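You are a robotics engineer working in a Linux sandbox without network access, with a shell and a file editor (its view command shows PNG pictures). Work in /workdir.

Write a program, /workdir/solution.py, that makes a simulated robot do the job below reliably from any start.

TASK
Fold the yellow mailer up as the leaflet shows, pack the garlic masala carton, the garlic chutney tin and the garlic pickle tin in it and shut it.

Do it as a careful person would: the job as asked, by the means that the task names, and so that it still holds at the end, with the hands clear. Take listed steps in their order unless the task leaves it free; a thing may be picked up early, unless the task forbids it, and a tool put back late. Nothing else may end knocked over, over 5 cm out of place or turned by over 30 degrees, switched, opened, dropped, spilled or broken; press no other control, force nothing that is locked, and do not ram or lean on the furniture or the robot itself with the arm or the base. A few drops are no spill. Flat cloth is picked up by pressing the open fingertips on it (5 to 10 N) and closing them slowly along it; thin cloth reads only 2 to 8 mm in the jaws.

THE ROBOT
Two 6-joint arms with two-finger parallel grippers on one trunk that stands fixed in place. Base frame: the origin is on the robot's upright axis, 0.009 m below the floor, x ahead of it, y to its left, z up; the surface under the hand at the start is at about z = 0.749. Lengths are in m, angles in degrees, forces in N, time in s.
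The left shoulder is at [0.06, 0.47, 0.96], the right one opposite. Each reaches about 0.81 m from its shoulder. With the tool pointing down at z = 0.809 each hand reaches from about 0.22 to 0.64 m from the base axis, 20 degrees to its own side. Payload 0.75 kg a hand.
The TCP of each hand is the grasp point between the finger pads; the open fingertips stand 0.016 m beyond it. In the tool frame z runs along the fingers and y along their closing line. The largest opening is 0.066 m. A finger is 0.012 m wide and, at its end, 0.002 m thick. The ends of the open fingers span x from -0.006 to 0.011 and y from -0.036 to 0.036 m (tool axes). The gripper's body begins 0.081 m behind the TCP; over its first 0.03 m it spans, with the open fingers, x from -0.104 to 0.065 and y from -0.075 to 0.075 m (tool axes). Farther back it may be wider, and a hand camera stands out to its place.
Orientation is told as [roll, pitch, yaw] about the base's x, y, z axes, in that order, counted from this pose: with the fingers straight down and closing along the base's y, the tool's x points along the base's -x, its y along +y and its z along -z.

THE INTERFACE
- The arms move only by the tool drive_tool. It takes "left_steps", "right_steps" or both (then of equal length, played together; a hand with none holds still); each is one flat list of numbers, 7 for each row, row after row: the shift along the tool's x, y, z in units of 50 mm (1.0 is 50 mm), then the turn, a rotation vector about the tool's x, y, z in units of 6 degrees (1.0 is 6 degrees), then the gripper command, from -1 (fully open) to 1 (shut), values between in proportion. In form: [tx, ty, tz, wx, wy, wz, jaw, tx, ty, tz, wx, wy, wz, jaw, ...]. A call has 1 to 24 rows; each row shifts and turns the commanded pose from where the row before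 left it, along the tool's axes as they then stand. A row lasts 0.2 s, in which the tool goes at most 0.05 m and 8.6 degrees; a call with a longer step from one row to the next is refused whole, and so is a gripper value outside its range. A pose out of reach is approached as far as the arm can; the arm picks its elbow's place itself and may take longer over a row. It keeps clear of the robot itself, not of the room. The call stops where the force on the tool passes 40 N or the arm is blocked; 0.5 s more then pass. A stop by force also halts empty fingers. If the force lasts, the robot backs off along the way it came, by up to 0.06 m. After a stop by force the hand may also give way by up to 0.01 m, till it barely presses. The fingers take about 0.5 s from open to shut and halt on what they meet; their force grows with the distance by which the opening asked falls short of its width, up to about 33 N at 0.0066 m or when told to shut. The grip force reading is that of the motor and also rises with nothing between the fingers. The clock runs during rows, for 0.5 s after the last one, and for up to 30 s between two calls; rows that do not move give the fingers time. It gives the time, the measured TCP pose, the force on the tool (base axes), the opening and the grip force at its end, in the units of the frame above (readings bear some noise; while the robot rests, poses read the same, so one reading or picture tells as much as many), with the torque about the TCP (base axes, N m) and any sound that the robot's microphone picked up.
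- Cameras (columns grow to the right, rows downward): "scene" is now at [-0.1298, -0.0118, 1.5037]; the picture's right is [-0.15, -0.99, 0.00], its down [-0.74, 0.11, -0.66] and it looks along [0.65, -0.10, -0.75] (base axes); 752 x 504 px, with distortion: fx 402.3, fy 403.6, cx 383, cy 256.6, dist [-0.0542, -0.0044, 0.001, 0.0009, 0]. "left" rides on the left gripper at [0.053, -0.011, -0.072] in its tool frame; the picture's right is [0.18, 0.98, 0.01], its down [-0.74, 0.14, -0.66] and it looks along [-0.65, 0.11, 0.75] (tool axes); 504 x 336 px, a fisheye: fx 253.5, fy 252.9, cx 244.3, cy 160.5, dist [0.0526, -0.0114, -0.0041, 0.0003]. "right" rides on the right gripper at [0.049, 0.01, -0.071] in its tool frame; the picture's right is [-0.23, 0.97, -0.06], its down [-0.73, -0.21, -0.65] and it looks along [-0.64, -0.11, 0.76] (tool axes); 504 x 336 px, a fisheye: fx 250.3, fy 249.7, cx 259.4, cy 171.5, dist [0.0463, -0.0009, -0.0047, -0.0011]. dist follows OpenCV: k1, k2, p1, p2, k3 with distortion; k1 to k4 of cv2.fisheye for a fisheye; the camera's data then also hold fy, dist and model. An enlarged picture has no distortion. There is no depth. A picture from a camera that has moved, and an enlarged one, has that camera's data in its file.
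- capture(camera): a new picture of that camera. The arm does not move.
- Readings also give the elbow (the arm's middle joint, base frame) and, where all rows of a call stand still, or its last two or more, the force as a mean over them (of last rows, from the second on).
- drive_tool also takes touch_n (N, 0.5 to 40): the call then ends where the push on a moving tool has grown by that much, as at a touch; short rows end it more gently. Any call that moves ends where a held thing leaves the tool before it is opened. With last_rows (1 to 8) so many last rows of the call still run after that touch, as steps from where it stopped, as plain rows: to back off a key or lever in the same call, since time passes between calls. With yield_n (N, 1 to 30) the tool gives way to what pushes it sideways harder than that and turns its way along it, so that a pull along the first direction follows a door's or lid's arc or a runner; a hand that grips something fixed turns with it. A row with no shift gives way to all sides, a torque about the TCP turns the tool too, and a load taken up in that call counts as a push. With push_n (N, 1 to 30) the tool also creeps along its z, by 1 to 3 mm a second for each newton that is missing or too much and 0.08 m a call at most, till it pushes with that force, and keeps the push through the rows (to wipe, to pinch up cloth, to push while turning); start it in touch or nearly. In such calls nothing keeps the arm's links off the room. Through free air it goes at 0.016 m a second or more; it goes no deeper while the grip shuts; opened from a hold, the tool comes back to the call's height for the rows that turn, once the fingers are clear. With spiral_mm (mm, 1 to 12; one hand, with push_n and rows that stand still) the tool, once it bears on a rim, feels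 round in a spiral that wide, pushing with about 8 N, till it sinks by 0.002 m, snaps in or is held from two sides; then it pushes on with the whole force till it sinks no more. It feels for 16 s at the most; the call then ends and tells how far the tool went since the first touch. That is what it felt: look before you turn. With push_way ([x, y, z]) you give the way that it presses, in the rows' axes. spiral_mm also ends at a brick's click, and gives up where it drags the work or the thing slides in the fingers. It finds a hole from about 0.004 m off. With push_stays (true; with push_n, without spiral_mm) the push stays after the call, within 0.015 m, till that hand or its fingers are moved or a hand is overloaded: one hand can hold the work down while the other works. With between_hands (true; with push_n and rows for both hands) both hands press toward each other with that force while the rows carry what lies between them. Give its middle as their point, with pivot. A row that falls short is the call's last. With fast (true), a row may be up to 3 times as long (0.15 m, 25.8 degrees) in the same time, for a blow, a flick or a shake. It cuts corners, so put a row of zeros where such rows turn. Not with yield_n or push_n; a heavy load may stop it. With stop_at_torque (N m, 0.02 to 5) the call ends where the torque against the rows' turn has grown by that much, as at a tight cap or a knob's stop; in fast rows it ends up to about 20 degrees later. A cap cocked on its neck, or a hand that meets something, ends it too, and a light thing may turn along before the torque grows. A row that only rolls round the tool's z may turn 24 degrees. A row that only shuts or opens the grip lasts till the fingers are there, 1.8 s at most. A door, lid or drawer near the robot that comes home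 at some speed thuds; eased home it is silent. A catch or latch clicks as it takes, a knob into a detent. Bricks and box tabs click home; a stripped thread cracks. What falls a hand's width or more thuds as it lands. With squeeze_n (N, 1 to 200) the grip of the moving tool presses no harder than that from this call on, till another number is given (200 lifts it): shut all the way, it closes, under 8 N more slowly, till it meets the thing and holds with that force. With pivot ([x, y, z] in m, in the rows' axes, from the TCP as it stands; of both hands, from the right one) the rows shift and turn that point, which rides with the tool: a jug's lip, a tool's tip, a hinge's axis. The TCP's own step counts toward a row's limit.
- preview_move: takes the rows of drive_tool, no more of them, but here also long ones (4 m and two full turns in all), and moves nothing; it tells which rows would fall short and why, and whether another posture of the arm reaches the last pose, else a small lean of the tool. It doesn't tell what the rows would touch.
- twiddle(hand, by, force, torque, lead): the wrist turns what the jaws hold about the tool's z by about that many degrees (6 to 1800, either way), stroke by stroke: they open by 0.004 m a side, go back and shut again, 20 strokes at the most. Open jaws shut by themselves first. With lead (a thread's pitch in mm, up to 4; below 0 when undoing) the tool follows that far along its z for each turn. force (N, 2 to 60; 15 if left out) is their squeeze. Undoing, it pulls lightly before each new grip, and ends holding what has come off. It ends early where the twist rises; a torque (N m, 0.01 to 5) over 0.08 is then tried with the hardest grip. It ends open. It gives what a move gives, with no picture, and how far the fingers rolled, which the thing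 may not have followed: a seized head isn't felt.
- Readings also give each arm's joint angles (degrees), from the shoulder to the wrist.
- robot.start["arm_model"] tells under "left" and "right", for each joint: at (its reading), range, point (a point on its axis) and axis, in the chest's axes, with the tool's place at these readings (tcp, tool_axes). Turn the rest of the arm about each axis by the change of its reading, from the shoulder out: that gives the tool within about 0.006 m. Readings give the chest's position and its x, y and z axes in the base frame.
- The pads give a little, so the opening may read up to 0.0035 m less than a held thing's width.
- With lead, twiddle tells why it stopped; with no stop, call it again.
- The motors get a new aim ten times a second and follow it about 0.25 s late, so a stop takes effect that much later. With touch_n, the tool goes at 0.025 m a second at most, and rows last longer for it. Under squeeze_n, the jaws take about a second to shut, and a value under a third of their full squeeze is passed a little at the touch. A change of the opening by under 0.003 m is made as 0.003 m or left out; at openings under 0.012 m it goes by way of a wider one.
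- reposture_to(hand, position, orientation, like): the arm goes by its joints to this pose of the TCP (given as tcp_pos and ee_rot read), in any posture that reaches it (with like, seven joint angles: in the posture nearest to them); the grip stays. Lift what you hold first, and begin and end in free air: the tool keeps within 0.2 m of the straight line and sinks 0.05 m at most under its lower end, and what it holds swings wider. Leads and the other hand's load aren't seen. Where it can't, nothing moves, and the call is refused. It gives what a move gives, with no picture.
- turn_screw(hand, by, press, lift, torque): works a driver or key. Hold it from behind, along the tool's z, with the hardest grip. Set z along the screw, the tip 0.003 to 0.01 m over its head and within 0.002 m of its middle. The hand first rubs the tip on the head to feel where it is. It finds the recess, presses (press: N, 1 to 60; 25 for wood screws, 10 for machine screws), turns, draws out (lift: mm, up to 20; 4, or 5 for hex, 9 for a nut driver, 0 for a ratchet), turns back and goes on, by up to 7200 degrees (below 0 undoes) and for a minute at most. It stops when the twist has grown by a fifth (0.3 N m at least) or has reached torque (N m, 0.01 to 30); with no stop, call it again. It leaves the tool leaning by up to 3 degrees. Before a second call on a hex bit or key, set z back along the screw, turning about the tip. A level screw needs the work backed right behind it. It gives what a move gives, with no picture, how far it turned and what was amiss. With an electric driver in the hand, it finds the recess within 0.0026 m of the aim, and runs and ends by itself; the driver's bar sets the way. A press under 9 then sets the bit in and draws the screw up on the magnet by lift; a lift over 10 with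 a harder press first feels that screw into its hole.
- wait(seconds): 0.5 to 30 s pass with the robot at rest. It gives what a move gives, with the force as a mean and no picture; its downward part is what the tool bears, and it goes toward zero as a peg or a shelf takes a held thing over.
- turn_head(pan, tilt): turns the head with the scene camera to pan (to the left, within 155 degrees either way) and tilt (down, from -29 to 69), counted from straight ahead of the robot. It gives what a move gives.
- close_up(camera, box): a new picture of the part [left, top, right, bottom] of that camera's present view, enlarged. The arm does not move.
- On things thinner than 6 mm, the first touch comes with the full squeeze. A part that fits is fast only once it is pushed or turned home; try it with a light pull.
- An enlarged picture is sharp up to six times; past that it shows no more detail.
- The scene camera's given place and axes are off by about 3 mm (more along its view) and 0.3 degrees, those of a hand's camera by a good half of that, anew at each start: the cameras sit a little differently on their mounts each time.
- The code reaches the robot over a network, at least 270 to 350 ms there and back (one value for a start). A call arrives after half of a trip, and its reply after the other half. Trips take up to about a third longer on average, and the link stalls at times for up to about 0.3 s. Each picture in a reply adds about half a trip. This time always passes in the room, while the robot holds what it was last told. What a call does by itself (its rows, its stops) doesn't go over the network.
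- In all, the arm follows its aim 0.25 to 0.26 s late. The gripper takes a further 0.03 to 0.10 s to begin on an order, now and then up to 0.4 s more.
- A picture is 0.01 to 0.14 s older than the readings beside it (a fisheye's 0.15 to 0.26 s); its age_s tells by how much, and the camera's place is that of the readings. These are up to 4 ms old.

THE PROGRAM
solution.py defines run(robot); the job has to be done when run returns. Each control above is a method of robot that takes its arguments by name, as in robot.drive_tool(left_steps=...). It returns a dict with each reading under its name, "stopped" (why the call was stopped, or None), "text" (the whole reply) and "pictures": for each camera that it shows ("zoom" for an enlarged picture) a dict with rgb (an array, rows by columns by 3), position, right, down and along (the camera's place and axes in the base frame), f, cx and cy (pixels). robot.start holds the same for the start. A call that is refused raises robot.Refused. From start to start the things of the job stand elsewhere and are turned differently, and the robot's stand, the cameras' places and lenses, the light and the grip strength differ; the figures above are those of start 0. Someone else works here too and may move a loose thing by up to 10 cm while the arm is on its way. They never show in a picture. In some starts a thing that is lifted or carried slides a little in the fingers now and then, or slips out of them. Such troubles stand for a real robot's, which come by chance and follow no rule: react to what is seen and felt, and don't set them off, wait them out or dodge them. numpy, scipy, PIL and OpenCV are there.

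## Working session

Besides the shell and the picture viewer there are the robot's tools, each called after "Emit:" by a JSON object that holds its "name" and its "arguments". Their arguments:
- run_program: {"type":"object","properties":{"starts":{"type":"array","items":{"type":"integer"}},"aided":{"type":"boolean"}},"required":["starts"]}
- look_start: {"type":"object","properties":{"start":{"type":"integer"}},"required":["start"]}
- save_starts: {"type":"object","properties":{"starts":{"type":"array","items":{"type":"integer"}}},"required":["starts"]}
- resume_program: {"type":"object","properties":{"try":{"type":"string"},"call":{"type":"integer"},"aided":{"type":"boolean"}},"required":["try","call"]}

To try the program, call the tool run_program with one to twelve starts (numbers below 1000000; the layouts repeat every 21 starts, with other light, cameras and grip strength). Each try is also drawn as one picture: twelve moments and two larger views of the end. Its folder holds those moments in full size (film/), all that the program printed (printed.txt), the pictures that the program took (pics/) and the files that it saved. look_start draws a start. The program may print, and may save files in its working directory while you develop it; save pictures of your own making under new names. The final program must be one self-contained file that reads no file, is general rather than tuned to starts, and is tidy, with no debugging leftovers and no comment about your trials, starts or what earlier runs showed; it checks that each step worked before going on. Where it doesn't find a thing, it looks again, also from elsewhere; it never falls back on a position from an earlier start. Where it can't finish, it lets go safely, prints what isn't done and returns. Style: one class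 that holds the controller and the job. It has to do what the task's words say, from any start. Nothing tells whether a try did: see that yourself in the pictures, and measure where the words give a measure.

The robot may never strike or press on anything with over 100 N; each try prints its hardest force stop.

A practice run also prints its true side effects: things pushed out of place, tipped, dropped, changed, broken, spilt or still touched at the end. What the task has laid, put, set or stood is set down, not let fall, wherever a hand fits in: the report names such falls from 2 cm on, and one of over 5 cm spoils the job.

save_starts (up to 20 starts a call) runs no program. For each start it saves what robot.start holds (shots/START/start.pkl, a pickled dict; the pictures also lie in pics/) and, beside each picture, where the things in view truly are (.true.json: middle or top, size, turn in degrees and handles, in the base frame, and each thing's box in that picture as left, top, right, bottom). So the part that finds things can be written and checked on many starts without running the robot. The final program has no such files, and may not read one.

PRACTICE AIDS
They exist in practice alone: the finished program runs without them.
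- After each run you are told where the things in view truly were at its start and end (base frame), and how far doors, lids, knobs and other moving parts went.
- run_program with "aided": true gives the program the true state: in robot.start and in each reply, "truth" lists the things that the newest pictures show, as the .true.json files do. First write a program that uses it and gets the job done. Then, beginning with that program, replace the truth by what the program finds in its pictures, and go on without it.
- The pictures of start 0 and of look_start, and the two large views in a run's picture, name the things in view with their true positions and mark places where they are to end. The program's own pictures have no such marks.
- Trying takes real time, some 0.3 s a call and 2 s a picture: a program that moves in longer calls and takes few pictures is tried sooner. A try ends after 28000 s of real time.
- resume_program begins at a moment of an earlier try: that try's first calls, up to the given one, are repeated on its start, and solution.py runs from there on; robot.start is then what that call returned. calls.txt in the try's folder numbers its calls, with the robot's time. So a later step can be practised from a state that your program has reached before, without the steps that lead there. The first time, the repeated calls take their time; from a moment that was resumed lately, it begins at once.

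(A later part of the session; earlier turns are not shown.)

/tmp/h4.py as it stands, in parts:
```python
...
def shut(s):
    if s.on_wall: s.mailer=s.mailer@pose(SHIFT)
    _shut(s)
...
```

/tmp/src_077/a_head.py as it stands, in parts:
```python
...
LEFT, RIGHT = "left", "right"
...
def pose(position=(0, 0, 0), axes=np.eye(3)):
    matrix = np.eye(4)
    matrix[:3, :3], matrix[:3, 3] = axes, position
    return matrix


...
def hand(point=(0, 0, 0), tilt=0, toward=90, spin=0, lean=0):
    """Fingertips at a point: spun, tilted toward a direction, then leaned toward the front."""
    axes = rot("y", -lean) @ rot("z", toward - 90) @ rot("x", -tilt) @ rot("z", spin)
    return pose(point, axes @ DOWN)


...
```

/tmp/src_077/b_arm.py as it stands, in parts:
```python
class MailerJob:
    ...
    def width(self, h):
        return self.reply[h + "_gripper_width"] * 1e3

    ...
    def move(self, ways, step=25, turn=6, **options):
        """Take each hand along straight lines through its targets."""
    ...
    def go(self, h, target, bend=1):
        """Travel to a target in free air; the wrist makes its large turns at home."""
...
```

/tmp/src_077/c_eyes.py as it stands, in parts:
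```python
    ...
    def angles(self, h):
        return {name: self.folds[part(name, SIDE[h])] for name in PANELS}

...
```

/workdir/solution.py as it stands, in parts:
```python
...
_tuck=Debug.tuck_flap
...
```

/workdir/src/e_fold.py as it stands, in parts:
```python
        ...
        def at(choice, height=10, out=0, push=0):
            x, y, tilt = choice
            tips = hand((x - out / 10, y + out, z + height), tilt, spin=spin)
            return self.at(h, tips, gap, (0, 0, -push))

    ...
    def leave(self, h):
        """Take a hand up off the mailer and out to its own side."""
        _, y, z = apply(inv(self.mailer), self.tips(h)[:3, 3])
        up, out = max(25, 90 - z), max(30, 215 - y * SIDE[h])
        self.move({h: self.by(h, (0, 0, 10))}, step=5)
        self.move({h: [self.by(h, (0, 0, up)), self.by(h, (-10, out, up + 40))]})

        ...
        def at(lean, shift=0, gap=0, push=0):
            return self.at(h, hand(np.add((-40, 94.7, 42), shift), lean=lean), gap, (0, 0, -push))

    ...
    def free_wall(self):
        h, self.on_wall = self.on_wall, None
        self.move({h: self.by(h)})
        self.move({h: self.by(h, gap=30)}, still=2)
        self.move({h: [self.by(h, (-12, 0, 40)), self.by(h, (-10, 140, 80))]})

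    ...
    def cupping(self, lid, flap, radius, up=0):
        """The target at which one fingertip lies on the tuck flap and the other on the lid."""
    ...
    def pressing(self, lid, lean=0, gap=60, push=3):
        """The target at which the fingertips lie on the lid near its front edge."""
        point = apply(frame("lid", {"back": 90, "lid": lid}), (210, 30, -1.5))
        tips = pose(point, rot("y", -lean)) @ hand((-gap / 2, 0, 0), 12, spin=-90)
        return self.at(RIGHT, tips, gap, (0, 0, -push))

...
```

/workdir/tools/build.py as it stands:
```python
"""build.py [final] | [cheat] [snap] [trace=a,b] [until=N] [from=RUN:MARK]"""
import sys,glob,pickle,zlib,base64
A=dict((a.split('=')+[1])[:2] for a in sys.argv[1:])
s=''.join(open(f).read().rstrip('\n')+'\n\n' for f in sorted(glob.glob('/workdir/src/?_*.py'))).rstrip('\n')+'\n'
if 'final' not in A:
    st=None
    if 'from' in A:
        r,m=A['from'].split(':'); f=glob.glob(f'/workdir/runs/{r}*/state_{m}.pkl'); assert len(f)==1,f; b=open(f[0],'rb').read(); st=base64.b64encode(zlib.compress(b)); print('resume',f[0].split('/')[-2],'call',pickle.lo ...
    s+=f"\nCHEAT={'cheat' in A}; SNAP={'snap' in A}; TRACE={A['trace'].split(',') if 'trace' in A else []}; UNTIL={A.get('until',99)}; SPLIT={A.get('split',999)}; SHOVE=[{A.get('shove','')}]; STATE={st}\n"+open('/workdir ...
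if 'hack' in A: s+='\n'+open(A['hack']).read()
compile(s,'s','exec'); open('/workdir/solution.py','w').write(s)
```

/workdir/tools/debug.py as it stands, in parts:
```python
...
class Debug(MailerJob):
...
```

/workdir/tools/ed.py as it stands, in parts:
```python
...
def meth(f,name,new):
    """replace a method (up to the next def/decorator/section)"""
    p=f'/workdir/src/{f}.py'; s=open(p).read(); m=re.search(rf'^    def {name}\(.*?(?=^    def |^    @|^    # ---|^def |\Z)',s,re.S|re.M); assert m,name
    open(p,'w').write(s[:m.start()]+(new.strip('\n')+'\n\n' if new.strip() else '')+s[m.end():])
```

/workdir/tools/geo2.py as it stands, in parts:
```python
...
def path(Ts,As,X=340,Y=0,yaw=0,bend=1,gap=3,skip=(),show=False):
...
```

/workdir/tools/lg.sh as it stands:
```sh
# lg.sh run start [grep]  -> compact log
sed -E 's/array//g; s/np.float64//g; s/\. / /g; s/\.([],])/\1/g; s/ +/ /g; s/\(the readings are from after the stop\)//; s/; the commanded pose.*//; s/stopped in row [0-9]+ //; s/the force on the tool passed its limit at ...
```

Emit:
{"name": "resume_program", "arguments": {"try": "075_start70", "call": 561, "aided": true}}

```text
start 70: the program ran to its end; ended at 1345 s after 6 calls; force stops 0; side effects: parcel flap is still touched; parcel left side is still touched; parcel left inner is still touched; picture: runs/080_start70/film.png
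truly, at the start (base frame, m): yellow mailer middle [0.293, 0.086, 0.745], turned -92.0 degrees; garlic masala carton middle [0.432, -0.348, 0.753], turned -95.0 degrees; yellow mailer inside top [0.297, 0.086, 0.746], turned -92.0 degrees; garlic chutney tin middle [0.511, -0.147, 0.754], turned -148.0 degrees; garlic pickle tin middle [0.346, 0.41, 0.756], turned 104.0 degrees; yellow mailer right inner wall middle [0.285, -0.113, 0.745], turned to 0.0 degrees (shut 90.0, open 0.0); yellow mailer right wall top middle [0.286, -0.078, 0.745], turned to 0.0 degrees (shut 90.0, open 0.0); yellow mailer right outer wall middle [0.288, -0.044, 0.745], turned to 0.0 degrees (shut 90.0, open 0.0); yellow mailer right back ear middle [0.38, -0.04, 0.745], turned to 0.0 degrees (shut 90.0, open 0.0); yellow mailer left outer wall middle [0.299, 0.216, 0.745], turned to 0.0 degrees (shut 90.0, open 0.0); yellow mailer right front ear middle [0.197, -0.032, 0.745], turned to -0.0 degrees (shut 90.0, open 0.0); yellow mailer left wall top middle [0.3, 0.251, 0.745], turned to 0.0 degrees (shut 90.0, open 0.0); yellow mailer right lid wing middle [0.474, -0.032, 0.745], turned to 0.0 degrees (shut 90.0, open 0.0); yellow mailer left back ear middle [0.39, 0.205, 0.745], turned to 0.0 degrees (shut 90.0, open 0.0); yellow mailer left front ear middle [0.207, 0.212, 0.745], turned to -0.0 degrees (shut 90.0, open 0.0); yellow mailer left inner wall middle [0.302, 0.285, 0.745], turned to 0.0 degrees (shut 90.0, open 0.0)
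truly, at the end (base frame, m): yellow mailer middle [0.352, 0.007, 0.745], turned -75.0 degrees; garlic masala carton middle [0.348, 0.04, 0.756], turned 15.0 degrees; yellow mailer inside top [0.356, 0.008, 0.746], turned -75.0 degrees; garlic chutney tin middle [0.342, -0.031, 0.757], turned -53.0 degrees; garlic pickle tin middle [0.393, -0.016, 0.759], turned 79.0 degrees; yellow mailer left wall top middle [0.327, 0.099, 0.808], turned to 91.3 degrees (shut 90.0, open 0.0); yellow mailer left inner wall middle [0.328, 0.096, 0.777], turned to 89.2 degrees (shut 90.0, open 0.0); yellow mailer left outer wall middle [0.326, 0.102, 0.776], turned to 89.6 degrees (shut 90.0, open 0.0); yellow mailer tuck flap middle [0.381, 0.015, 0.934], turned to 74.6 degrees (shut 90.0, open 0.0); yellow mailer lid middle [0.41, 0.023, 0.868], turned to 2.6 degrees (shut 90.0, open 0.0); yellow mailer front wall middle [0.292, -0.009, 0.776], turned to 89.4 degrees (shut 90.0, open 0.0); yellow mailer right lid wing middle [0.41, -0.068, 0.868], turned to 88.5 degrees (shut 90.0, open 0.0); yellow mailer left lid wing middle [0.364, 0.101, 0.868], turned to 89.1 degrees (shut 90.0, open 0.0); yellow mailer back wall middle [0.411, 0.023, 0.776], turned to 89.4 degrees (shut 90.0, open 0.0); yellow mailer right wall top middle [0.377, -0.085, 0.808], turned to 89.4 degrees (shut 90.0, open 0.0); yellow mailer right back ear middle [0.41, -0.076, 0.775], turned to 89.5 degrees (shut 90.0, open 0.0)
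truly, parts that move: yellow mailer right inner wall turns from 90 (shut) to 0 (open) degrees: 0 at the start, 0 to 90 on the way, 90 at the end; yellow mailer right wall top turns from 90 (shut) to 0 (open) degrees: 0 at the start, 0 to 89.4 on the way, 89.4 at the end; yellow mailer right outer wall turns from 90 (shut) to 0 (open) degrees: 0 at the start, 0 to 0 on the way, 0 at the end; yellow mailer right back ear turns from 90 (shut) to 0 (open) degrees: 0 at the start, 0 to 89.5 on the way, 89.5 at the end; yellow mailer left outer wall turns from 90 (shut) to 0 (open) degrees: 0 at the start, 0 to 89.6 on the way, 89.6 at the end; yellow mailer right front ear turns from 90 (shut) to 0 (open) degrees: -0 at the start, -0 to -0 on the way, -0 at the end; yellow mailer left wall top turns from 90 (shut) to 0 (open) degrees: 0 at the start, 0 to 91.3 on the way, 91.3 at the end; yellow mailer right lid wing turns from 90 (shut) to 0 (open) degrees: 0 at the start, 0 to 88.5 on the way, 88.5 at the end
  with open('views.pkl','ab') as f: pickle.dump(dict(state=s.state(),cam=camera if box is None else 'zoom',where=where(),view={k:x for k,x in v.items() if k not in('rgb','yellow')},truth=s.robot.last.get('truth')),f)
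                                      ~~~~~~~~~~~^^^^^^^^^^^^^^^^^^^^^^^^^^^^^^^^^^^^^^^^^^^^^^^^^^^^^^^^^^^^^^^^^^^^^^^^^^^^^^^^^^^^^^^^^^^^^^^^^^^^^^^^^^^^^^^^^^^^^^^^^^^^^^^^^^^^^^^^^^^^^^^^^^^^^^^^^^^^^^^^^^^^^^^^^
AttributeError: Can't get local object 'tuck.<locals>.<lambda>'
```

```bash
cd /workdir && cat > /tmp/h5.py <<'EOF'
_c=Debug.cupping; _tuck=Debug.tuck_flap; FIRST=[True]
Debug.cupping=lambda s,lid,flap,radius,up=0:_c(s,lid,min(flap,np.interp(lid,(30,50),(140,88))) if FIRST else flap,radius,up)
def tuck(s):
    try: _tuck(s)
    finally: FIRST.clear()
Debug.tuck_flap=tuck
EOF
python tools/build.py snap split=8 trace=.cup hack=/tmp/h5.py from=075_start70:15
```

```text
resume 075_start70 call 561
```

Emit:
{"name": "resume_program", "arguments": {"try": "075_start70", "call": 561, "aided": true}}

```text
start 70: the program ran to its end; ended at 1473 s after 56 calls; force stops 0; side effects: none; picture: runs/081_start70/film.png
truly, at the start (base frame, m): yellow mailer middle [0.293, 0.086, 0.745], turned -92.0 degrees; garlic masala carton middle [0.432, -0.348, 0.753], turned -95.0 degrees; yellow mailer inside top [0.297, 0.086, 0.746], turned -92.0 degrees; garlic chutney tin middle [0.511, -0.147, 0.754], turned -148.0 degrees; garlic pickle tin middle [0.346, 0.41, 0.756], turned 104.0 degrees; yellow mailer right inner wall middle [0.285, -0.113, 0.745], turned to 0.0 degrees (shut 90.0, open 0.0); yellow mailer right wall top middle [0.286, -0.078, 0.745], turned to 0.0 degrees (shut 90.0, open 0.0); yellow mailer right outer wall middle [0.288, -0.044, 0.745], turned to 0.0 degrees (shut 90.0, open 0.0); yellow mailer right back ear middle [0.38, -0.04, 0.745], turned to 0.0 degrees (shut 90.0, open 0.0); yellow mailer left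 outer wall middle [0.299, 0.216, 0.745], turned to 0.0 degrees (shut 90.0, open 0.0); yellow mailer right front ear middle [0.197, -0.032, 0.745], turned to -0.0 degrees (shut 90.0, open 0.0); yellow mailer left wall top middle [0.3, 0.251, 0.745], turned to 0.0 degrees (shut 90.0, open 0.0); yellow mailer right lid wing middle [0.474, -0.032, 0.745], turned to 0.0 degrees (shut 90.0, open 0.0); yellow mailer left back ear middle [0.39, 0.205, 0.745], turned to 0.0 degrees (shut 90.0, open 0.0); yellow mailer left front ear middle [0.207, 0.212, 0.745], turned to -0.0 degrees (shut 90.0, open 0.0); yellow mailer left inner wall middle [0.302, 0.285, 0.745], turned to 0.0 degrees (shut 90.0, open 0.0)
truly, at the end (base frame, m): yellow mailer middle [0.34, 0.004, 0.745], turned -75.0 degrees; garlic masala carton middle [0.335, 0.039, 0.756], turned 14.0 degrees; garlic chutney tin middle [0.33, -0.038, 0.757], turned -52.0 degrees; garlic pickle tin middle [0.382, -0.024, 0.759], turned 80.0 degrees; yellow mailer right wall top middle [0.364, -0.088, 0.808], turned to 89.4 degrees (shut 90.0, open 0.0); yellow mailer right front ear middle [0.331, -0.097, 0.775], turned to 89.5 degrees (shut 90.0, open 0.0); yellow mailer right outer wall middle [0.365, -0.092, 0.776], turned to 89.6 degrees (shut 90.0, open 0.0); yellow mailer right lid wing middle [0.363, -0.081, 0.782], turned to 89.1 degrees (shut 90.0, open 0.0); yellow mailer right inner wall middle [0.363, -0.085, 0.777], turned to 90.0 degrees (shut 90.0, open 0.0); yellow mailer front wall middle [0.28, -0.012, 0.776], turned to 89.4 degrees (shut 90.0, open 0.0); yellow mailer tuck flap middle [0.283, -0.012, 0.775], turned to 88.3 degrees (shut 90.0, open 0.0); yellow mailer lid middle [0.34, 0.004, 0.805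], turned to 91.3 degrees (shut 90.0, open 0.0); yellow mailer back wall middle [0.399, 0.019, 0.776], turned to 90.9 degrees (shut 90.0, open 0.0)
truly, parts that move: yellow mailer right inner wall turns from 90 (shut) to 0 (open) degrees: 0 at the start, 0 to 90 on the way, 90 at the end; yellow mailer right wall top turns from 90 (shut) to 0 (open) degrees: 0 at the start, 0 to 89.4 on the way, 89.4 at the end; yellow mailer right outer wall turns from 90 (shut) to 0 (open) degrees: 0 at the start, 0 to 89.6 on the way, 89.6 at the end; yellow mailer right back ear turns from 90 (shut) to 0 (open) degrees: 0 at the start, 0 to 0 on the way, 0 at the end; yellow mailer left outer wall turns from 90 (shut) to 0 (open) degrees: 0 at the start, 0 to 89.7 on the way, 89.6 at the end; yellow mailer right front ear turns from 90 (shut) to 0 (open) degrees: -0 at the start, -0 to 89.5 on the way, 89.5 at the end; yellow mailer left wall top turns from 90 (shut) to 0 (open) degrees: 0 at the start, 0 to 91.3 on the way, 90.4 at the end; yellow mailer right lid wing turns from 90 (shut) to 0 (open) degrees: 0 at the start, 0 to 89.1 on the way, 89.1 at the end
```

```bash
cd /workdir && W=120 bash tools/lg.sh 081 70 'shut_lid' | tail -8; sed -i 's/(140,88)/(140,70)/' /tmp/h5.py; python tools/build.py snap split=8 trace=.cup hack=/tmp/h5.py from=075_start70:15
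```

```text
580 1364s > shut_lid:6.tuck_flap:24.cup:1 r w44.3 off[1.5 -3.8 0.1] F16 TRUE[348 6 745 15 0] b91.2 f89.3 l33.9 k124.1 Lw
582 1368s > shut_lid:6.tuck_flap:24.cup:1 r w57.8 off[0.8 -3.1 0.5] F14 TRUE[334 3 745 14 0] b91.2 f89.4 l36.1 k111.5 Lw
584 1371s > shut_lid:6.tuck_flap:24.cup:1 r w58.3 off[0.7 -2 1.6] F9 TRUE[334 3 745 14 0] b91.2 f89.4 l49.2 k111.9 Lw89.
586 1374s > shut_lid:6.tuck_flap:24.cup:1 r w62.6 off[-1.4 -0.2 2.5] F10 TRUE[334 4 745 14 0] b91.2 f89.4 l57.7 k108.0 L
587 !! shut_lid:6.tuck_flap:27.cup:1 (right hand): the held thing left the tool
588 !! shut_lid:6.tuck_flap:27.cup:1 (right hand): the held thing left the tool
590 1378s > shut_lid:6.tuck_flap:27.cup:1 r w47.5 off[-1.7 -0.8 -2.1] F5 TRUE[333 3 745 14 0] b91.2 f89.4 l65.9 k121.1 L
601 1437s look shut_lid:15.lid_is_shut:2 False met0.58 M[344.3 -2.1 742.4 15.1] err[4.3 -6.1 -2.6 0.1] b90 f89 l100(91!!
resume 075_start70 call 561
```

```bash
cd /workdir && cat > /tmp/h5.py <<'EOF'
_tuck=Debug.tuck_flap
def tuck(s):
    m=s.mailer
    if s.on_wall: s.mailer=m@pose((-5,0,17))
    try: _tuck(s)
    finally: s.mailer=m
Debug.tuck_flap=tuck
EOF
python tools/build.py snap split=8 trace=.cup hack=/tmp/h5.py from=075_start70:15
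```

```text
resume 075_start70 call 561
```

Emit:
{"name": "resume_program", "arguments": {"try": "075_start70", "call": 561, "aided": true}}

```text
start 70: the program ran to its end; ended at 1605 s after 106 calls; force stops 0; side effects: none; picture: runs/082_start70/film.png
truly, at the start (base frame, m): yellow mailer middle [0.293, 0.086, 0.745], turned -92.0 degrees; garlic masala carton middle [0.432, -0.348, 0.753], turned -95.0 degrees; yellow mailer inside top [0.297, 0.086, 0.746], turned -92.0 degrees; garlic chutney tin middle [0.511, -0.147, 0.754], turned -148.0 degrees; garlic pickle tin middle [0.346, 0.41, 0.756], turned 104.0 degrees; yellow mailer right inner wall middle [0.285, -0.113, 0.745], turned to 0.0 degrees (shut 90.0, open 0.0); yellow mailer right wall top middle [0.286, -0.078, 0.745], turned to 0.0 degrees (shut 90.0, open 0.0); yellow mailer right outer wall middle [0.288, -0.044, 0.745], turned to 0.0 degrees (shut 90.0, open 0.0); yellow mailer right back ear middle [0.38, -0.04, 0.745], turned to 0.0 degrees (shut 90.0, open 0.0); yellow mailer left outer wall middle [0.299, 0.216, 0.745], turned to 0.0 degrees (shut 90.0, open 0.0); yellow mailer right front ear middle [0.197, -0.032, 0.745], turned to -0.0 degrees (shut 90.0, open 0.0); yellow mailer left wall top middle [0.3, 0.251, 0.745], turned to 0.0 degrees (shut 90.0, open 0.0); yellow mailer right lid wing middle [0.474, -0.032, 0.745], turned to 0.0 degrees (shut 90.0, open 0.0); yellow mailer left back ear middle [0.39, 0.205, 0.745], turned to 0.0 degrees (shut 90.0, open 0.0); yellow mailer left front ear middle [0.207, 0.212, 0.745], turned to -0.0 degrees (shut 90.0, open 0.0); yellow mailer left inner wall middle [0.302, 0.285, 0.745], turned to 0.0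 degrees (shut 90.0, open 0.0)
truly, at the end (base frame, m): yellow mailer middle [0.394, 0.035, 0.745], turned -62.0 degrees; garlic masala carton middle [0.384, 0.068, 0.756], turned 24.0 degrees; yellow mailer inside top [0.397, 0.037, 0.746], turned -62.0 degrees; garlic chutney tin middle [0.387, -0.008, 0.757], turned -44.0 degrees; garlic pickle tin middle [0.439, 0.017, 0.759], turned 90.0 degrees; yellow mailer left wall top middle [0.349, 0.119, 0.808], turned to 90.4 degrees (shut 90.0, open 0.0); yellow mailer left outer wall middle [0.347, 0.122, 0.776], turned to 89.6 degrees (shut 90.0, open 0.0); yellow mailer left lid wing middle [0.353, 0.113, 0.782], turned to 89.1 degrees (shut 90.0, open 0.0); yellow mailer left inner wall middle [0.35, 0.116, 0.777], turned to 89.0 degrees (shut 90.0, open 0.0); yellow mailer left front ear middle [0.318, 0.103, 0.775], turned to 89.5 degrees (shut 90.0, open 0.0); yellow mailer lid middle [0.394, 0.036, 0.805], turned to 91.4 degrees (shut 90.0, open 0.0); yellow mailer back wall middle [0.448, 0.064, 0.776], turned to 90.8 degrees (shut 90.0, open 0.0); yellow mailer tuck flap middle [0.342, 0.007, 0.775], turned to 88.2 degrees (shut 90.0, open 0.0); yellow mailer front wall middle [0.339, 0.006, 0.776], turned to 89.4 degrees (shut 90.0, open 0.0); yellow mailer right wall top middle [0.439, -0.048, 0.808], turned to 89.3 degrees (shut 90.0, open 0.0)
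truly, parts that move: yellow mailer right inner wall turns from 90 (shut) to 0 (open) degrees: 0 at the start, 0 to 90 on the way, 90 at the end; yellow mailer right wall top turns from 90 (shut) to 0 (open) degrees: 0 at the start, 0 to 89.4 on the way, 89.3 at the end; yellow mailer right outer wall turns from 90 (shut) to 0 (open) degrees: 0 at the start, 0 to 89.6 on the way, 89.6 at the end; yellow mailer right back ear turns from 90 (shut) to 0 (open) degrees: 0 at the start, 0 to 0 on the way, 0 at the end; yellow mailer left outer wall turns from 90 (shut) to 0 (open) degrees: 0 at the start, 0 to 89.7 on the way, 89.6 at the end; yellow mailer right front ear turns from 90 (shut) to 0 (open) degrees: -0 at the start, -0 to -0 on the way, -0 at the end; yellow mailer left wall top turns from 90 (shut) to 0 (open) degrees: 0 at the start, 0 to 91.3 on the way, 90.4 at the end; yellow mailer right lid wing turns from 90 (shut) to 0 (open) degrees: 0 at the start, 0 to 89.1 on the way, 89.1 at the end
Trouble with 16: the lid does not stay shut.
```

```bash
cd /workdir && W=135 bash tools/lg.sh 082 70 'shut_lid' | tail -22
```

```text
567 1344s > shut_lid:6.tuck_flap:21.cup:1 r w54.8 off[2 -5.7 -4.6] F21 TRUE[352 7 745 15 0] b89.4 f89.4 k61.2 Lw89.1 Rw88.5
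569 1348s > shut_lid:6.tuck_flap:21.cup:1 r w46.2 off[1.2 -5.2 -1.3] F17 TRUE[352 7 745 15 0] b89.4 f89.4 k88.2 Lw89.1 Rw88.5
571 1350s > shut_lid:6.tuck_flap:21.cup:1 r w39.4 off[3.2 -5.2 -0 ] F12 TRUE[352 7 745 15 0] b89.4 f89.4 l-2.8 k98.7 Lw89.1 Rw88.5
576 1358s > shut_lid:6.tuck_flap:24.cup:1 r w39.4 off[5.1 -5 8.8] F14 TRUE[352 7 745 15 0] b89.6 l5.3 k91.0 Lw89.1 Rw88.5
578 1361s > shut_lid:6.tuck_flap:24.cup:1 r w39.2 off[9.9 -4.9 24.2] F25 TRUE[352 7 745 15 0] b89.9 l13.7 k83.7 Lw89.1 Rw88.5
580 1364s > shut_lid:6.tuck_flap:24.cup:1 r w42.1 off[-1.5 1.7 14.6] F8 TRUE[372 20 745 19 0] b90.3 f89.3 l39.4 k63.1 Lw89.1 Rw88.5
582 1367s > shut_lid:6.tuck_flap:24.cup:1 r w39.2 off[-1.9 -2.6 -0.8] F11 TRUE[384 24 745 23 0] b91.2 f89.4 l59.6 k59.8 Lw89.1 Rw88.4
584 1370s > shut_lid:6.tuck_flap:24.cup:1 r w39.2 off[-2 -2.8 -2.3] F6 TRUE[384 25 745 23 0] b91.2 f89.4 l67.0 k59.6 Lw89.1 Rw88.5
586 1372s > shut_lid:6.tuck_flap:24.cup:1 r w39.2 off[-2.9 -2.1 -2.3] F6 TRUE[386 26 745 24 0] b91.2 f89.4 l70.4 k59.4 Lw89.1 Rw88.6
588 1375s > shut_lid:6.tuck_flap:27.cup:1 r w39.2 off[-1.8 -3.2 -2.6] F12 TRUE[386 26 745 24 0] f89.4 l62.3 k59.3 Lw89.1 Rw88.5
590 1377s > shut_lid:6.tuck_flap:27.cup:1 r w42.4 off[-1.7 -2.9 -3.7] F12 TRUE[386 26 745 24 0] f89.4 l60.7 k60.0 Lw89.1 Rw88.5
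599 1436s look shut_lid:15.lid_is_shut:2 False met0.61 M[403.3 31.2 742.4 25.2] err[2.3 -5.8 -2.6 0.2] b91 f91 l48 k60(58) Lw90 Rw90 Lb
615 1466s look shut_lid:2.lid_is_shut:2 True met0.66 M[403.5 30.1 742.4 25.2] err[2.5 -6.9 -2.6 0.2] b90 f92 l49 k66(58!!) Lw88 Rw91(88
627 1493s > shut_lid:6.tuck_flap:21.cup:1 r w63.2 off[-2.9 -0.3 -5.3] F11 TRUE[401 37 745 25 0] b90.9 f89.4 l50.2 k80.5 Lw89.1 Rw88.5
629 1497s > shut_lid:6.tuck_flap:21.cup:1 r w52.9 off[-4 1.8 -5.9] F11 TRUE[401 40 745 26 0] b90.2 f89.4 l55.6 k98.1 Lw89.1 Rw88.5
631 1499s > shut_lid:6.tuck_flap:21.cup:1 r w42.4 off[-6.5 2.8 -5.4] F17 TRUE[402 41 745 26 0] b90.1 f89.4 l59.3 k102.9 Lw89.1 Rw88.5
633 1502s > shut_lid:6.tuck_flap:24.cup:1 r w42.4 off[-5.4 1.8 -7.7] F13 TRUE[403 42 745 27 0] b90.2 f89.4 l62.0 k108.8 Lw89.1 Rw88.5
635 1505s > shut_lid:6.tuck_flap:24.cup:1 r w40.0 off[-5.2 2 -6.8] F10 TRUE[404 44 745 28 0] b90.2 f89.4 l70.5 k111.3 Lw89.1 Rw88.6
637 1508s > shut_lid:6.tuck_flap:24.cup:1 r w39.4 off[-4.7 1.7 -1.3] F15 TRUE[404 44 745 28 0] b90.1 f90.2 l76.9 k112.0 Lw89.1 Rw88.7
639 1510s > shut_lid:6.tuck_flap:27.cup:1 r w39.7 off[0.5 0.6 -1.3] F13 TRUE[400 42 745 29 0] b90.5 f88.9 l75.3 k100.3 Lw89.1 Rw88.7
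641 1512s > shut_lid:6.tuck_flap:27.cup:1 r w39.4 off[0.9 -0.7 -2.5] F14 TRUE[398 41 745 29 0] b90.5 f88.8 l75.2 k99.9 Lw89.1 Rw88.7
653 1576s look shut_lid:15.lid_is_shut:2 True met0.65 M[397.5 28.3 742.4 28.7] err[3.5 -6.7 -2.6 0.7] b88 f91 l96(91) k89 Lw88 Rw91(89)
```

```bash
cd /workdir && cat src/d_goods.py
```

```text
    # ------------------------------------------------------------------ the table and the goods

    def from_above(self, view, image, centre, half, height):
        """An image of the view, laid on a level plane, and the places of its cells."""
        axes = [np.arange(c - r, c + r, max(half) / 200) for c, r in zip(centre, half)]
        places = np.stack(np.meshgrid(*axes, self.mailer[2, 3] + height), -1)[:, :, 0]
        return sample(np.float32(image), project(view, places)), places

    @staticmethod
    def patches(mask, places):
        """Convex outlines and areas of the patches of a mask from above."""
        cell, mask = places[0, 1, 0] - places[0, 0, 0], np.uint8(mask)
        for kind, size in ((cv2.MORPH_CLOSE, 3), (cv2.MORPH_OPEN, 4)):
            mask = cv2.morphologyEx(mask, kind, np.ones((int(size / cell) * 2 + 1,) * 2))
        contours = cv2.findContours(mask, cv2.RETR_EXTERNAL, cv2.CHAIN_APPROX_SIMPLE)[0]
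        return [(places[tuple(cv2.convexHull(contour)[:, 0].T[::-1])],
                 cv2.contourArea(contour) * cell ** 2) for contour in contours]

    def find_table(self):
        """The table runs along its wood's grain and comes at least as near as the blank."""
        red, _ = self.from_above(self.scene, self.scene["rgb"][..., 0], (480, 0), (220, 480), 0)
        dy, dx = np.gradient(cv2.GaussianBlur(np.log(np.nan_to_num(red) + 10), (0, 0), 1.5))
        grain = cv2.blur(np.dstack([dx * dx - dy * dy, 2 * dx * dy]), (21, 21))
        votes, bins = np.histogram(bearing(grain[..., 0], grain[..., 1]) / 2, 50, (-50, 50))
        square = pose(self.mailer[:3, 3], rot("z", bins[votes.argmax()] + 1))
        blank = apply(inv(square) @ self.mailer, self.points)
        self.table = square @ pose((blank[:, 0].min(), 0, 0))

    def find_leaflet(self):
        """The leaflet's foot is the long near edge of the white patch behind the blank."""
        centre = self.mailer[:3, 3]
        white, places = self.from_above(self.scene, self.scene["rgb"].min(2),
                                        centre[:2] + [400, 0], (250, 480), 0)
        behind = abs(norm(places - centre, axis=2) - 445) < 115
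        mask = white > np.nanpercentile(white[behind], [15, 97]).mean()
        feet = [(norm(b - a), (a + b) / 2, bearing(*(rot("z", 90) @ (b - a))[:2]))
                for hull, area in self.patches(mask, places) if area > 15000
                for a, b in zip(hull, np.roll(hull, -1, 0))]
        feet = [foot for foot in feet if abs(foot[2]) < 50 and norm(foot[1] - centre) < 560]
        if feet:
            _, middle, direction = max(feet, key=lambda foot: foot[0])
            self.leaflet = pose(middle, rot("z", direction))

    def work_place(self, h, x, y, yaw, flat=False):
        """A pose for the mailer near the wished one, on the table and short of the leaflet.

        It gives way to the table's edge along a circle round the hand's shoulder.
        """
        place = pose((x, y * SIDE[h], self.mailer[2, 3]), rot("z", yaw * SIDE[h]))
        bearers = [(x, y * side, 0) for x, y in ((-60, 100), (-25, 165)) for side in (1, -1)]
        over = max(0, -apply(inv(self.table) @ place, bearers)[:, 0].min())
        inward, around = self.table[:3, 0], rot("z", 25 * SIDE[h])[:, 0]
        place = pose(around * over / max(around @ inward, 0.5)) @ place
        if flat and self.leaflet is not None:
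            over = max(0, apply(inv(self.leaflet) @ place, self.points)[:, 0].max() + 12)
            place = pose(-inward * over) @ place
        return place

    def spot(self, name, view, centre, half):
        """Note a good's place and direction, if the picture shows it in that area."""
        channel, (*size, height) = GOODS[name][:2]
        rgb = cv2.GaussianBlur(np.float32(view["rgb"]), (0, 0), 0.8) + 8
        own, places = self.from_above(view, rgb[..., channel], centre, half, height - 1.5)
        tint = np.log(own / sample(np.delete(rgb, channel, 2).max(2), project(view, places)))
        if channel == 0:  # wood is reddish itself
            tint -= np.median(np.r_[tint[tint > 0.1], np.zeros(tint.size // 12)]) + 0.25
        eye, found = view["pose"][:3, 3], []
        for level, glare in ((0, np.inf), (0.12, np.inf), (0.25, np.inf), (0, 215), (0, 195)):
            for hull, area in self.patches((tint > level) | (own > glare), places):
                foot = eye + (hull - eye) * (1 + height / (eye[2] - hull[0, 2]))
                top, both = cv2.intersectConvexConvex(*np.float32([hull[:, :2], foot[:, :2]]))
                if top > 400 and area < 8000:
                    middle, sides, yaw = cv2.minAreaRect(both)
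                    colour = np.nanpercentile(tint[norm(places[..., :2] - middle, axis=2) < 35], 92)
                    if min(sides) > 14 and max(sides) < 100 and colour > max(0.22, level + 0.12):
                        doubt = 20 + abs(np.sort(sides) - size).sum() + 8 * (glare < np.inf)
                        found.append((colour ** 2 / doubt, middle, sides, yaw))
        if found:
            _, middle, sides, yaw = max(found)
            across = sides[0] < sides[1]
            if max(sides) < 1.25 * min(sides) and name in self.goods:
                across = cos(2 * (yaw - heading(self.goods[name]))) < 0
            self.goods[name] = pose((*middle, self.mailer[2, 3] - 1.5), rot("z", yaw + 90 * across))
        return bool(found)

    def find_goods(self, *names):
        """Look for goods with the head's camera, then with the hands' along the deck."""
        self.home(LEFT, RIGHT)
        view = self.picture("scene")
        missing = [name for name in names if not self.spot(name, view, (480, 0), (300, 600))
                   or self.goods[name][0, 3] < DECK[0] + 65]
        for y in (400, 200):
            for h in SIDE:
                if missing:
                    above = hand((320, y, self.mailer[2, 3] + 270), spin=-170, lean=25)
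                    self.go(h, self.at(h, above, OPEN, mailer=np.eye(4)))
                    view = self.picture(h)
                    missing = [name for name in missing
                               if not self.spot(name, view, (300, y * SIDE[h]), (200, 220))]
                    self.home(h)
        if missing:
            raise RuntimeError(f"the {missing[0]} is not to be seen")

    @staticmethod
    def before(tips, up=0):
        """The pose from which a grasp is aimed."""
        return pose((0, 0, up)) @ tips @ pose((10, 0, -60))

    def grasp(self, name, place, leans):
        """The most comfortable grasp of a good: its margin, the hand and the fingertips' pose."""
        options = []
        h = LEFT if place[1, 3] > 0 else RIGHT
        for lean in leans:
            for yaw in range(0, 360, 180 if name == CARTON else 20):
                tips = place @ pose(axes=rot("z", yaw)) @ hand((0, 0, 9), spin=180, lean=lean)
                margin = min(self.margin(h, stage)
                             for stage in (tips, self.before(tips), self.before(tips, 40)))
                ease = min(margin, 12) - abs(lean) / 10 - abs(self.solve(h, tips, 1)[5] + 70) / 60
                options.append((ease, margin, h, tips))
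        return max(options, key=lambda option: option[0])[1:]

    def take(self, name, leans):
        """Pick a good up across its width, aiming by the hand's camera; gives the hand."""
        for _ in range(8):
            margin, h, tips = self.grasp(name, self.goods[name], leans)
            if margin < 1:
                self.rake(h, name)
                continue
            self.go(h, (self.before(tips, 40), OPEN))
            for _ in range(4):
                self.move({h: (self.before(tips), OPEN, np.zeros(3))}, free=True)
                last = self.goods[name]
                if not self.spot(name, self.picture(h), last[:2, 3], (140, 140)):
                    break
                now = self.goods[name]
                twist = ((heading(now) - heading(last) + 90) % 180 - 90) * (name == CARTON)
                tips = nudge(np.r_[(now - last)[:3, 3], 0, 0, twist], last[:3, 3]) @ tips
                if self.margin(h, tips) < -2 or abs(self.solve(h, tips) - self.want[h]).max() > 70:
                    break
                if norm((now - last)[:3, 3]) < 8 and abs(twist) < 12:
                    self.move({h: (tips @ pose((0, 0, -26)), OPEN, np.zeros(3))}, free=True)
                    self.move({h: (tips, OPEN, np.zeros(3))}, step=9, free=True)
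                    self.move({h: self.by(h, gap=0)}, still=3, squeeze_n=12)
                    if self.has_good(h):
                        return h
                    self.move({h: self.by(h, gap=OPEN)}, still=2)
            self.move({h: self.by(h, (0, 0, 60))})
            self.find_goods(name)
        raise RuntimeError(f"the {name} cannot be picked up")

    def rake(self, h, name):
        """Draw a good that is too far off to be grasped toward the arm's shoulder."""
        def at(x, z):
            targets = [(outward @ hand((x, 0, z), lean=lean), 36, np.zeros(3))
                       for lean in range(20, 56)]
            return self.easiest(h, targets, lambda target: target, 8)

        place = self.goods[name][:3, 3]
        outward = pose(place, rot("z", bearing(*(place - SHOULDER[h])[:2])))
        for x, z in ((62, 9), (52, 9), (38, 12), (20, 14)):
            if self.margin(h, at(x, z)[0], 36) > -1:
                self.go(h, at(x - 42, 100))
                self.move({h: [at(x, 45), *(at(x - back, z) for back in (0, 30, 60, 90, 80)),
                               at(x - 80, 100)]}, step=12)
                return self.find_goods(name)
        raise RuntimeError(f"the {name} is out of reach")

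    def has_good(self, h):
        return self.width(h) > 12

    def put_down(self, h):
        """Open the fingers a little and draw them off the good."""
        self.move({h: self.by(h, gap=min(OPEN, self.width(h) + 7))}, still=3)
        self.move({h: self.by(h, (0, 0, 30))}, step=8, squeeze_n=200)

    def set_aside(self, names, areas):
        """Set the goods aside that lie in these areas: (pose, length, right edge, left edge)."""
        def room(points):
            local = [(*apply(inv(place), points).T, *sizes) for place, *sizes in areas]
            return np.min([np.max([x - length, right - y, y - left], 0)
                           for x, y, _, length, right, left in local], 0)

        def handy(place, name):
            return self.grasp(name, place, GOODS[name][3:])[0] > 4

        grid = np.array([(x, y, self.mailer[2, 3] - 1.5)
                         for x in range(280, 690, 15) for y in range(-540, 541, 15)])
        x, y, _ = apply(inv(self.table), grid).T
        grid = grid[(x > 45) & (abs(y + 40) < 560) & (room(grid) > -20)]
        if self.leaflet is not None:
            x, y, _ = apply(inv(self.leaflet), grid).T
            grid = grid[(x < -110) | (abs(y) > 330)]
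        for name, least in ((name, least) for least in (25, 25, -10) for name in names):
            place = self.goods[name]
            if room(place[:3, 3]) > least and handy(place, name):
                continue
            h = self.take(name, (0, -15, -30, -45, 20))
            place, grip = self.goods[name], self.tips(h)
            here = place[:3, 3]
            others = [good[:3, 3] for other, good in self.goods.items() if other != name]
            free = grid[norm(grid[:, None] - others, axis=2).min(1) > 90]
            effort = norm(free - here, axis=1) + 20 * np.maximum(42 - room(free), 0)
            motions = (nudge(np.r_[point - here, 0, 0, twist], here)
                       for point in free[np.argsort(effort)] for twist in (0, 35, -35, 70, -70))
            motion = next((motion for motion in motions
                           if all(self.margin(h, blend(grip, motion @ grip, share)) > 5 * share
                                  for share in np.arange(1, 0, -0.1))
                           and handy(motion @ place, name)), np.eye(4))
            self.move({h: [(pose((0, 0, 36)) @ tips, 0, np.zeros(3))
                           for tips in (grip, motion @ grip)]}, step=18, free=True)
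            if self.has_good(h):
                self.move({h: self.by(h, (0, 0, -37))}, step=8)
                self.put_down(h)
            self.move({h: self.by(h, (0, 0, 60))})
            self.find_goods(name)

    def stow(self, h, name):
        """Set the held good down in the tray, where the wings and the flap will miss it."""
        def at(x, y, z):
            return self.mailer @ hand((x, y, z + 10.5), spin=180, lean=lean), 0, np.zeros(3)

        _, _, (ahead, side), lean = GOODS[name]
        half, taken = self.width(h) / 2 + 1, self.by(h)
        self.move({h: self.by(h, (0, 0, 80))})
        lifted = self.want[h]
        self.swing({h: [self.solve(h, at(-25, 280 * SIDE[h], 85)[0])]})
        if not self.look():
            self.swing({h: [lifted]})
            self.move({h: taken}, step=10)
            self.put_down(h)
            return self.move({h: self.by(h, (0, 0, 60))})
        y = side * (58 - half)
        land, stay = {1: (52 - half, 60 - half), 0: (4, 4), -1: (half - 58, half - 51)}[ahead]
        if self.has_good(h):
            self.move({h: [at(-20, y, 85), at(np.clip(land, -20, 12), y, 70), at(land, y, 33)]},
                      step=20, free=True)
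        if self.has_good(h):
            self.move({h: [at(land, y, -1), at(stay, y, -1)]}, step=5)
            self.put_down(h)
        self.move({h: self.by(h, (-12, 0, 65))})
        self.leave(h)
        return self.look()

    def pack(self, name):
        for _ in range(5):
            self.relocate(self.work_place(LEFT, 345, 0, 0))
            self.find_goods(name)
            if (abs(apply(inv(self.mailer), self.goods[name][:3, 3]))[:2] < [55, 80]).all():
                return
            self.set_aside([name], [(self.mailer, 999, -225, 225)])
            self.stow(self.take(name, GOODS[name][3:]), name)
        raise RuntimeError(f"the {name} is not in the mailer")
```

```bash
cd /workdir && export OMP_NUM_THREADS=1 && cat > /tmp/e.py <<'EOF'
import sys; sys.path.insert(0,'/workdir/tools'); from ed import *
meth('e_fold','tuck_flap','''
    def tuck_flap(self):
        """Cup the flap toward the lid and lower both, till the flap is behind the front wall.

        The flap is bent no farther than need be, for its spring is what keeps the lid shut.
        With the lid already half down, cupping would push the box off, so the left hand backs it.
        """
        def cup(*stages):
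            self.move({RIGHT: [self.cupping(*stage) for a, b in zip(stages, stages[1:])
                               for stage in np.linspace(a, b, 6)]}, step=4, turn=4)

        def behind(*point):
            return self.at(LEFT, hand(point, 30, lean=-18))

        lid, flap = min(self.angles(RIGHT)["lid"], 55), min(self.angles(RIGHT)["flap"], 90)
        backed, bent = lid > 30, 128 if lid > 30 else 118
        if backed:
            self.go(LEFT, behind(60, 200, 150))
            self.move({LEFT: [behind(90, 0, 110), behind(80, -20, 45)]}, free=True)
            self.move({LEFT: behind(66, -20, 45)}, step=3)
        self.go(RIGHT, self.at(RIGHT, hand((0, 200, 250), 21, spin=-90), 60))
        for up in (25, 8):
            self.move({RIGHT: self.cupping(lid, flap, 46, up)}, free=True)
        cup((lid, flap, 46), (lid, 100, 44), (lid, bent, 42))
        if self.on_wall:
            self.free_wall()
        cup((lid, bent, 42), (max(lid, 30), bent + 4, 42), (56, bent + 12, 42), (72, 132, 41))
        if self.width(RIGHT) > self.gap[RIGHT] + 9:
            raise RuntimeError("the tuck flap is wedged between the jaws")
        cup((72, 132, 41), (75, 104, 28))
        self.move({RIGHT: [self.pressing(76, 20, 48), self.pressing(78)]}, step=4, turn=4)
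        if backed:
            self.move({LEFT: behind(85, 0, 60)})
            self.leave(LEFT)
''')
EOF
python /tmp/e.py && cat tools/build.py | head -40; ls runs/075_start63 | head; cp -r src /tmp/src_083
```

```text
"""build.py [final] | [cheat] [snap] [trace=a,b] [until=N] [from=RUN:MARK]"""
import sys,glob,pickle,zlib,base64
A=dict((a.split('=')+[1])[:2] for a in sys.argv[1:])
s=''.join(open(f).read().rstrip('\n')+'\n\n' for f in sorted(glob.glob('/workdir/src/?_*.py'))).rstrip('\n')+'\n'
if 'final' not in A:
    st=None
    if 'from' in A:
        r,m=A['from'].split(':'); f=glob.glob(f'/workdir/runs/{r}*/state_{m}.pkl'); assert len(f)==1,f; b=open(f[0],'rb').read(); st=base64.b64encode(zlib.compress(b)); print('resume',f[0].split('/')[-2],'call',pickle.loads(b)['n'])
    s+=f"\nCHEAT={'cheat' in A}; SNAP={'snap' in A}; TRACE={A['trace'].split(',') if 'trace' in A else []}; UNTIL={A.get('until',99)}; SPLIT={A.get('split',999)}; SHOVE=[{A.get('shove','')}]; STATE={st}\n"+open('/workdir/tools/debug.py').read()
if 'hack' in A: s+='\n'+open(A['hack']).read()
compile(s,'s','exec'); open('/workdir/solution.py','w').write(s)
calls.txt
film
film.png
log.txt
pics
printed.txt
solution.py
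state_0.pkl
state_1.pkl
state_10.pkl
```

```bash
cd /workdir && python tools/build.py snap trace=.cup; df -h /workdir | tail -1
```

```text
/dev/vda        252G  5.0G   77G   7% /
```

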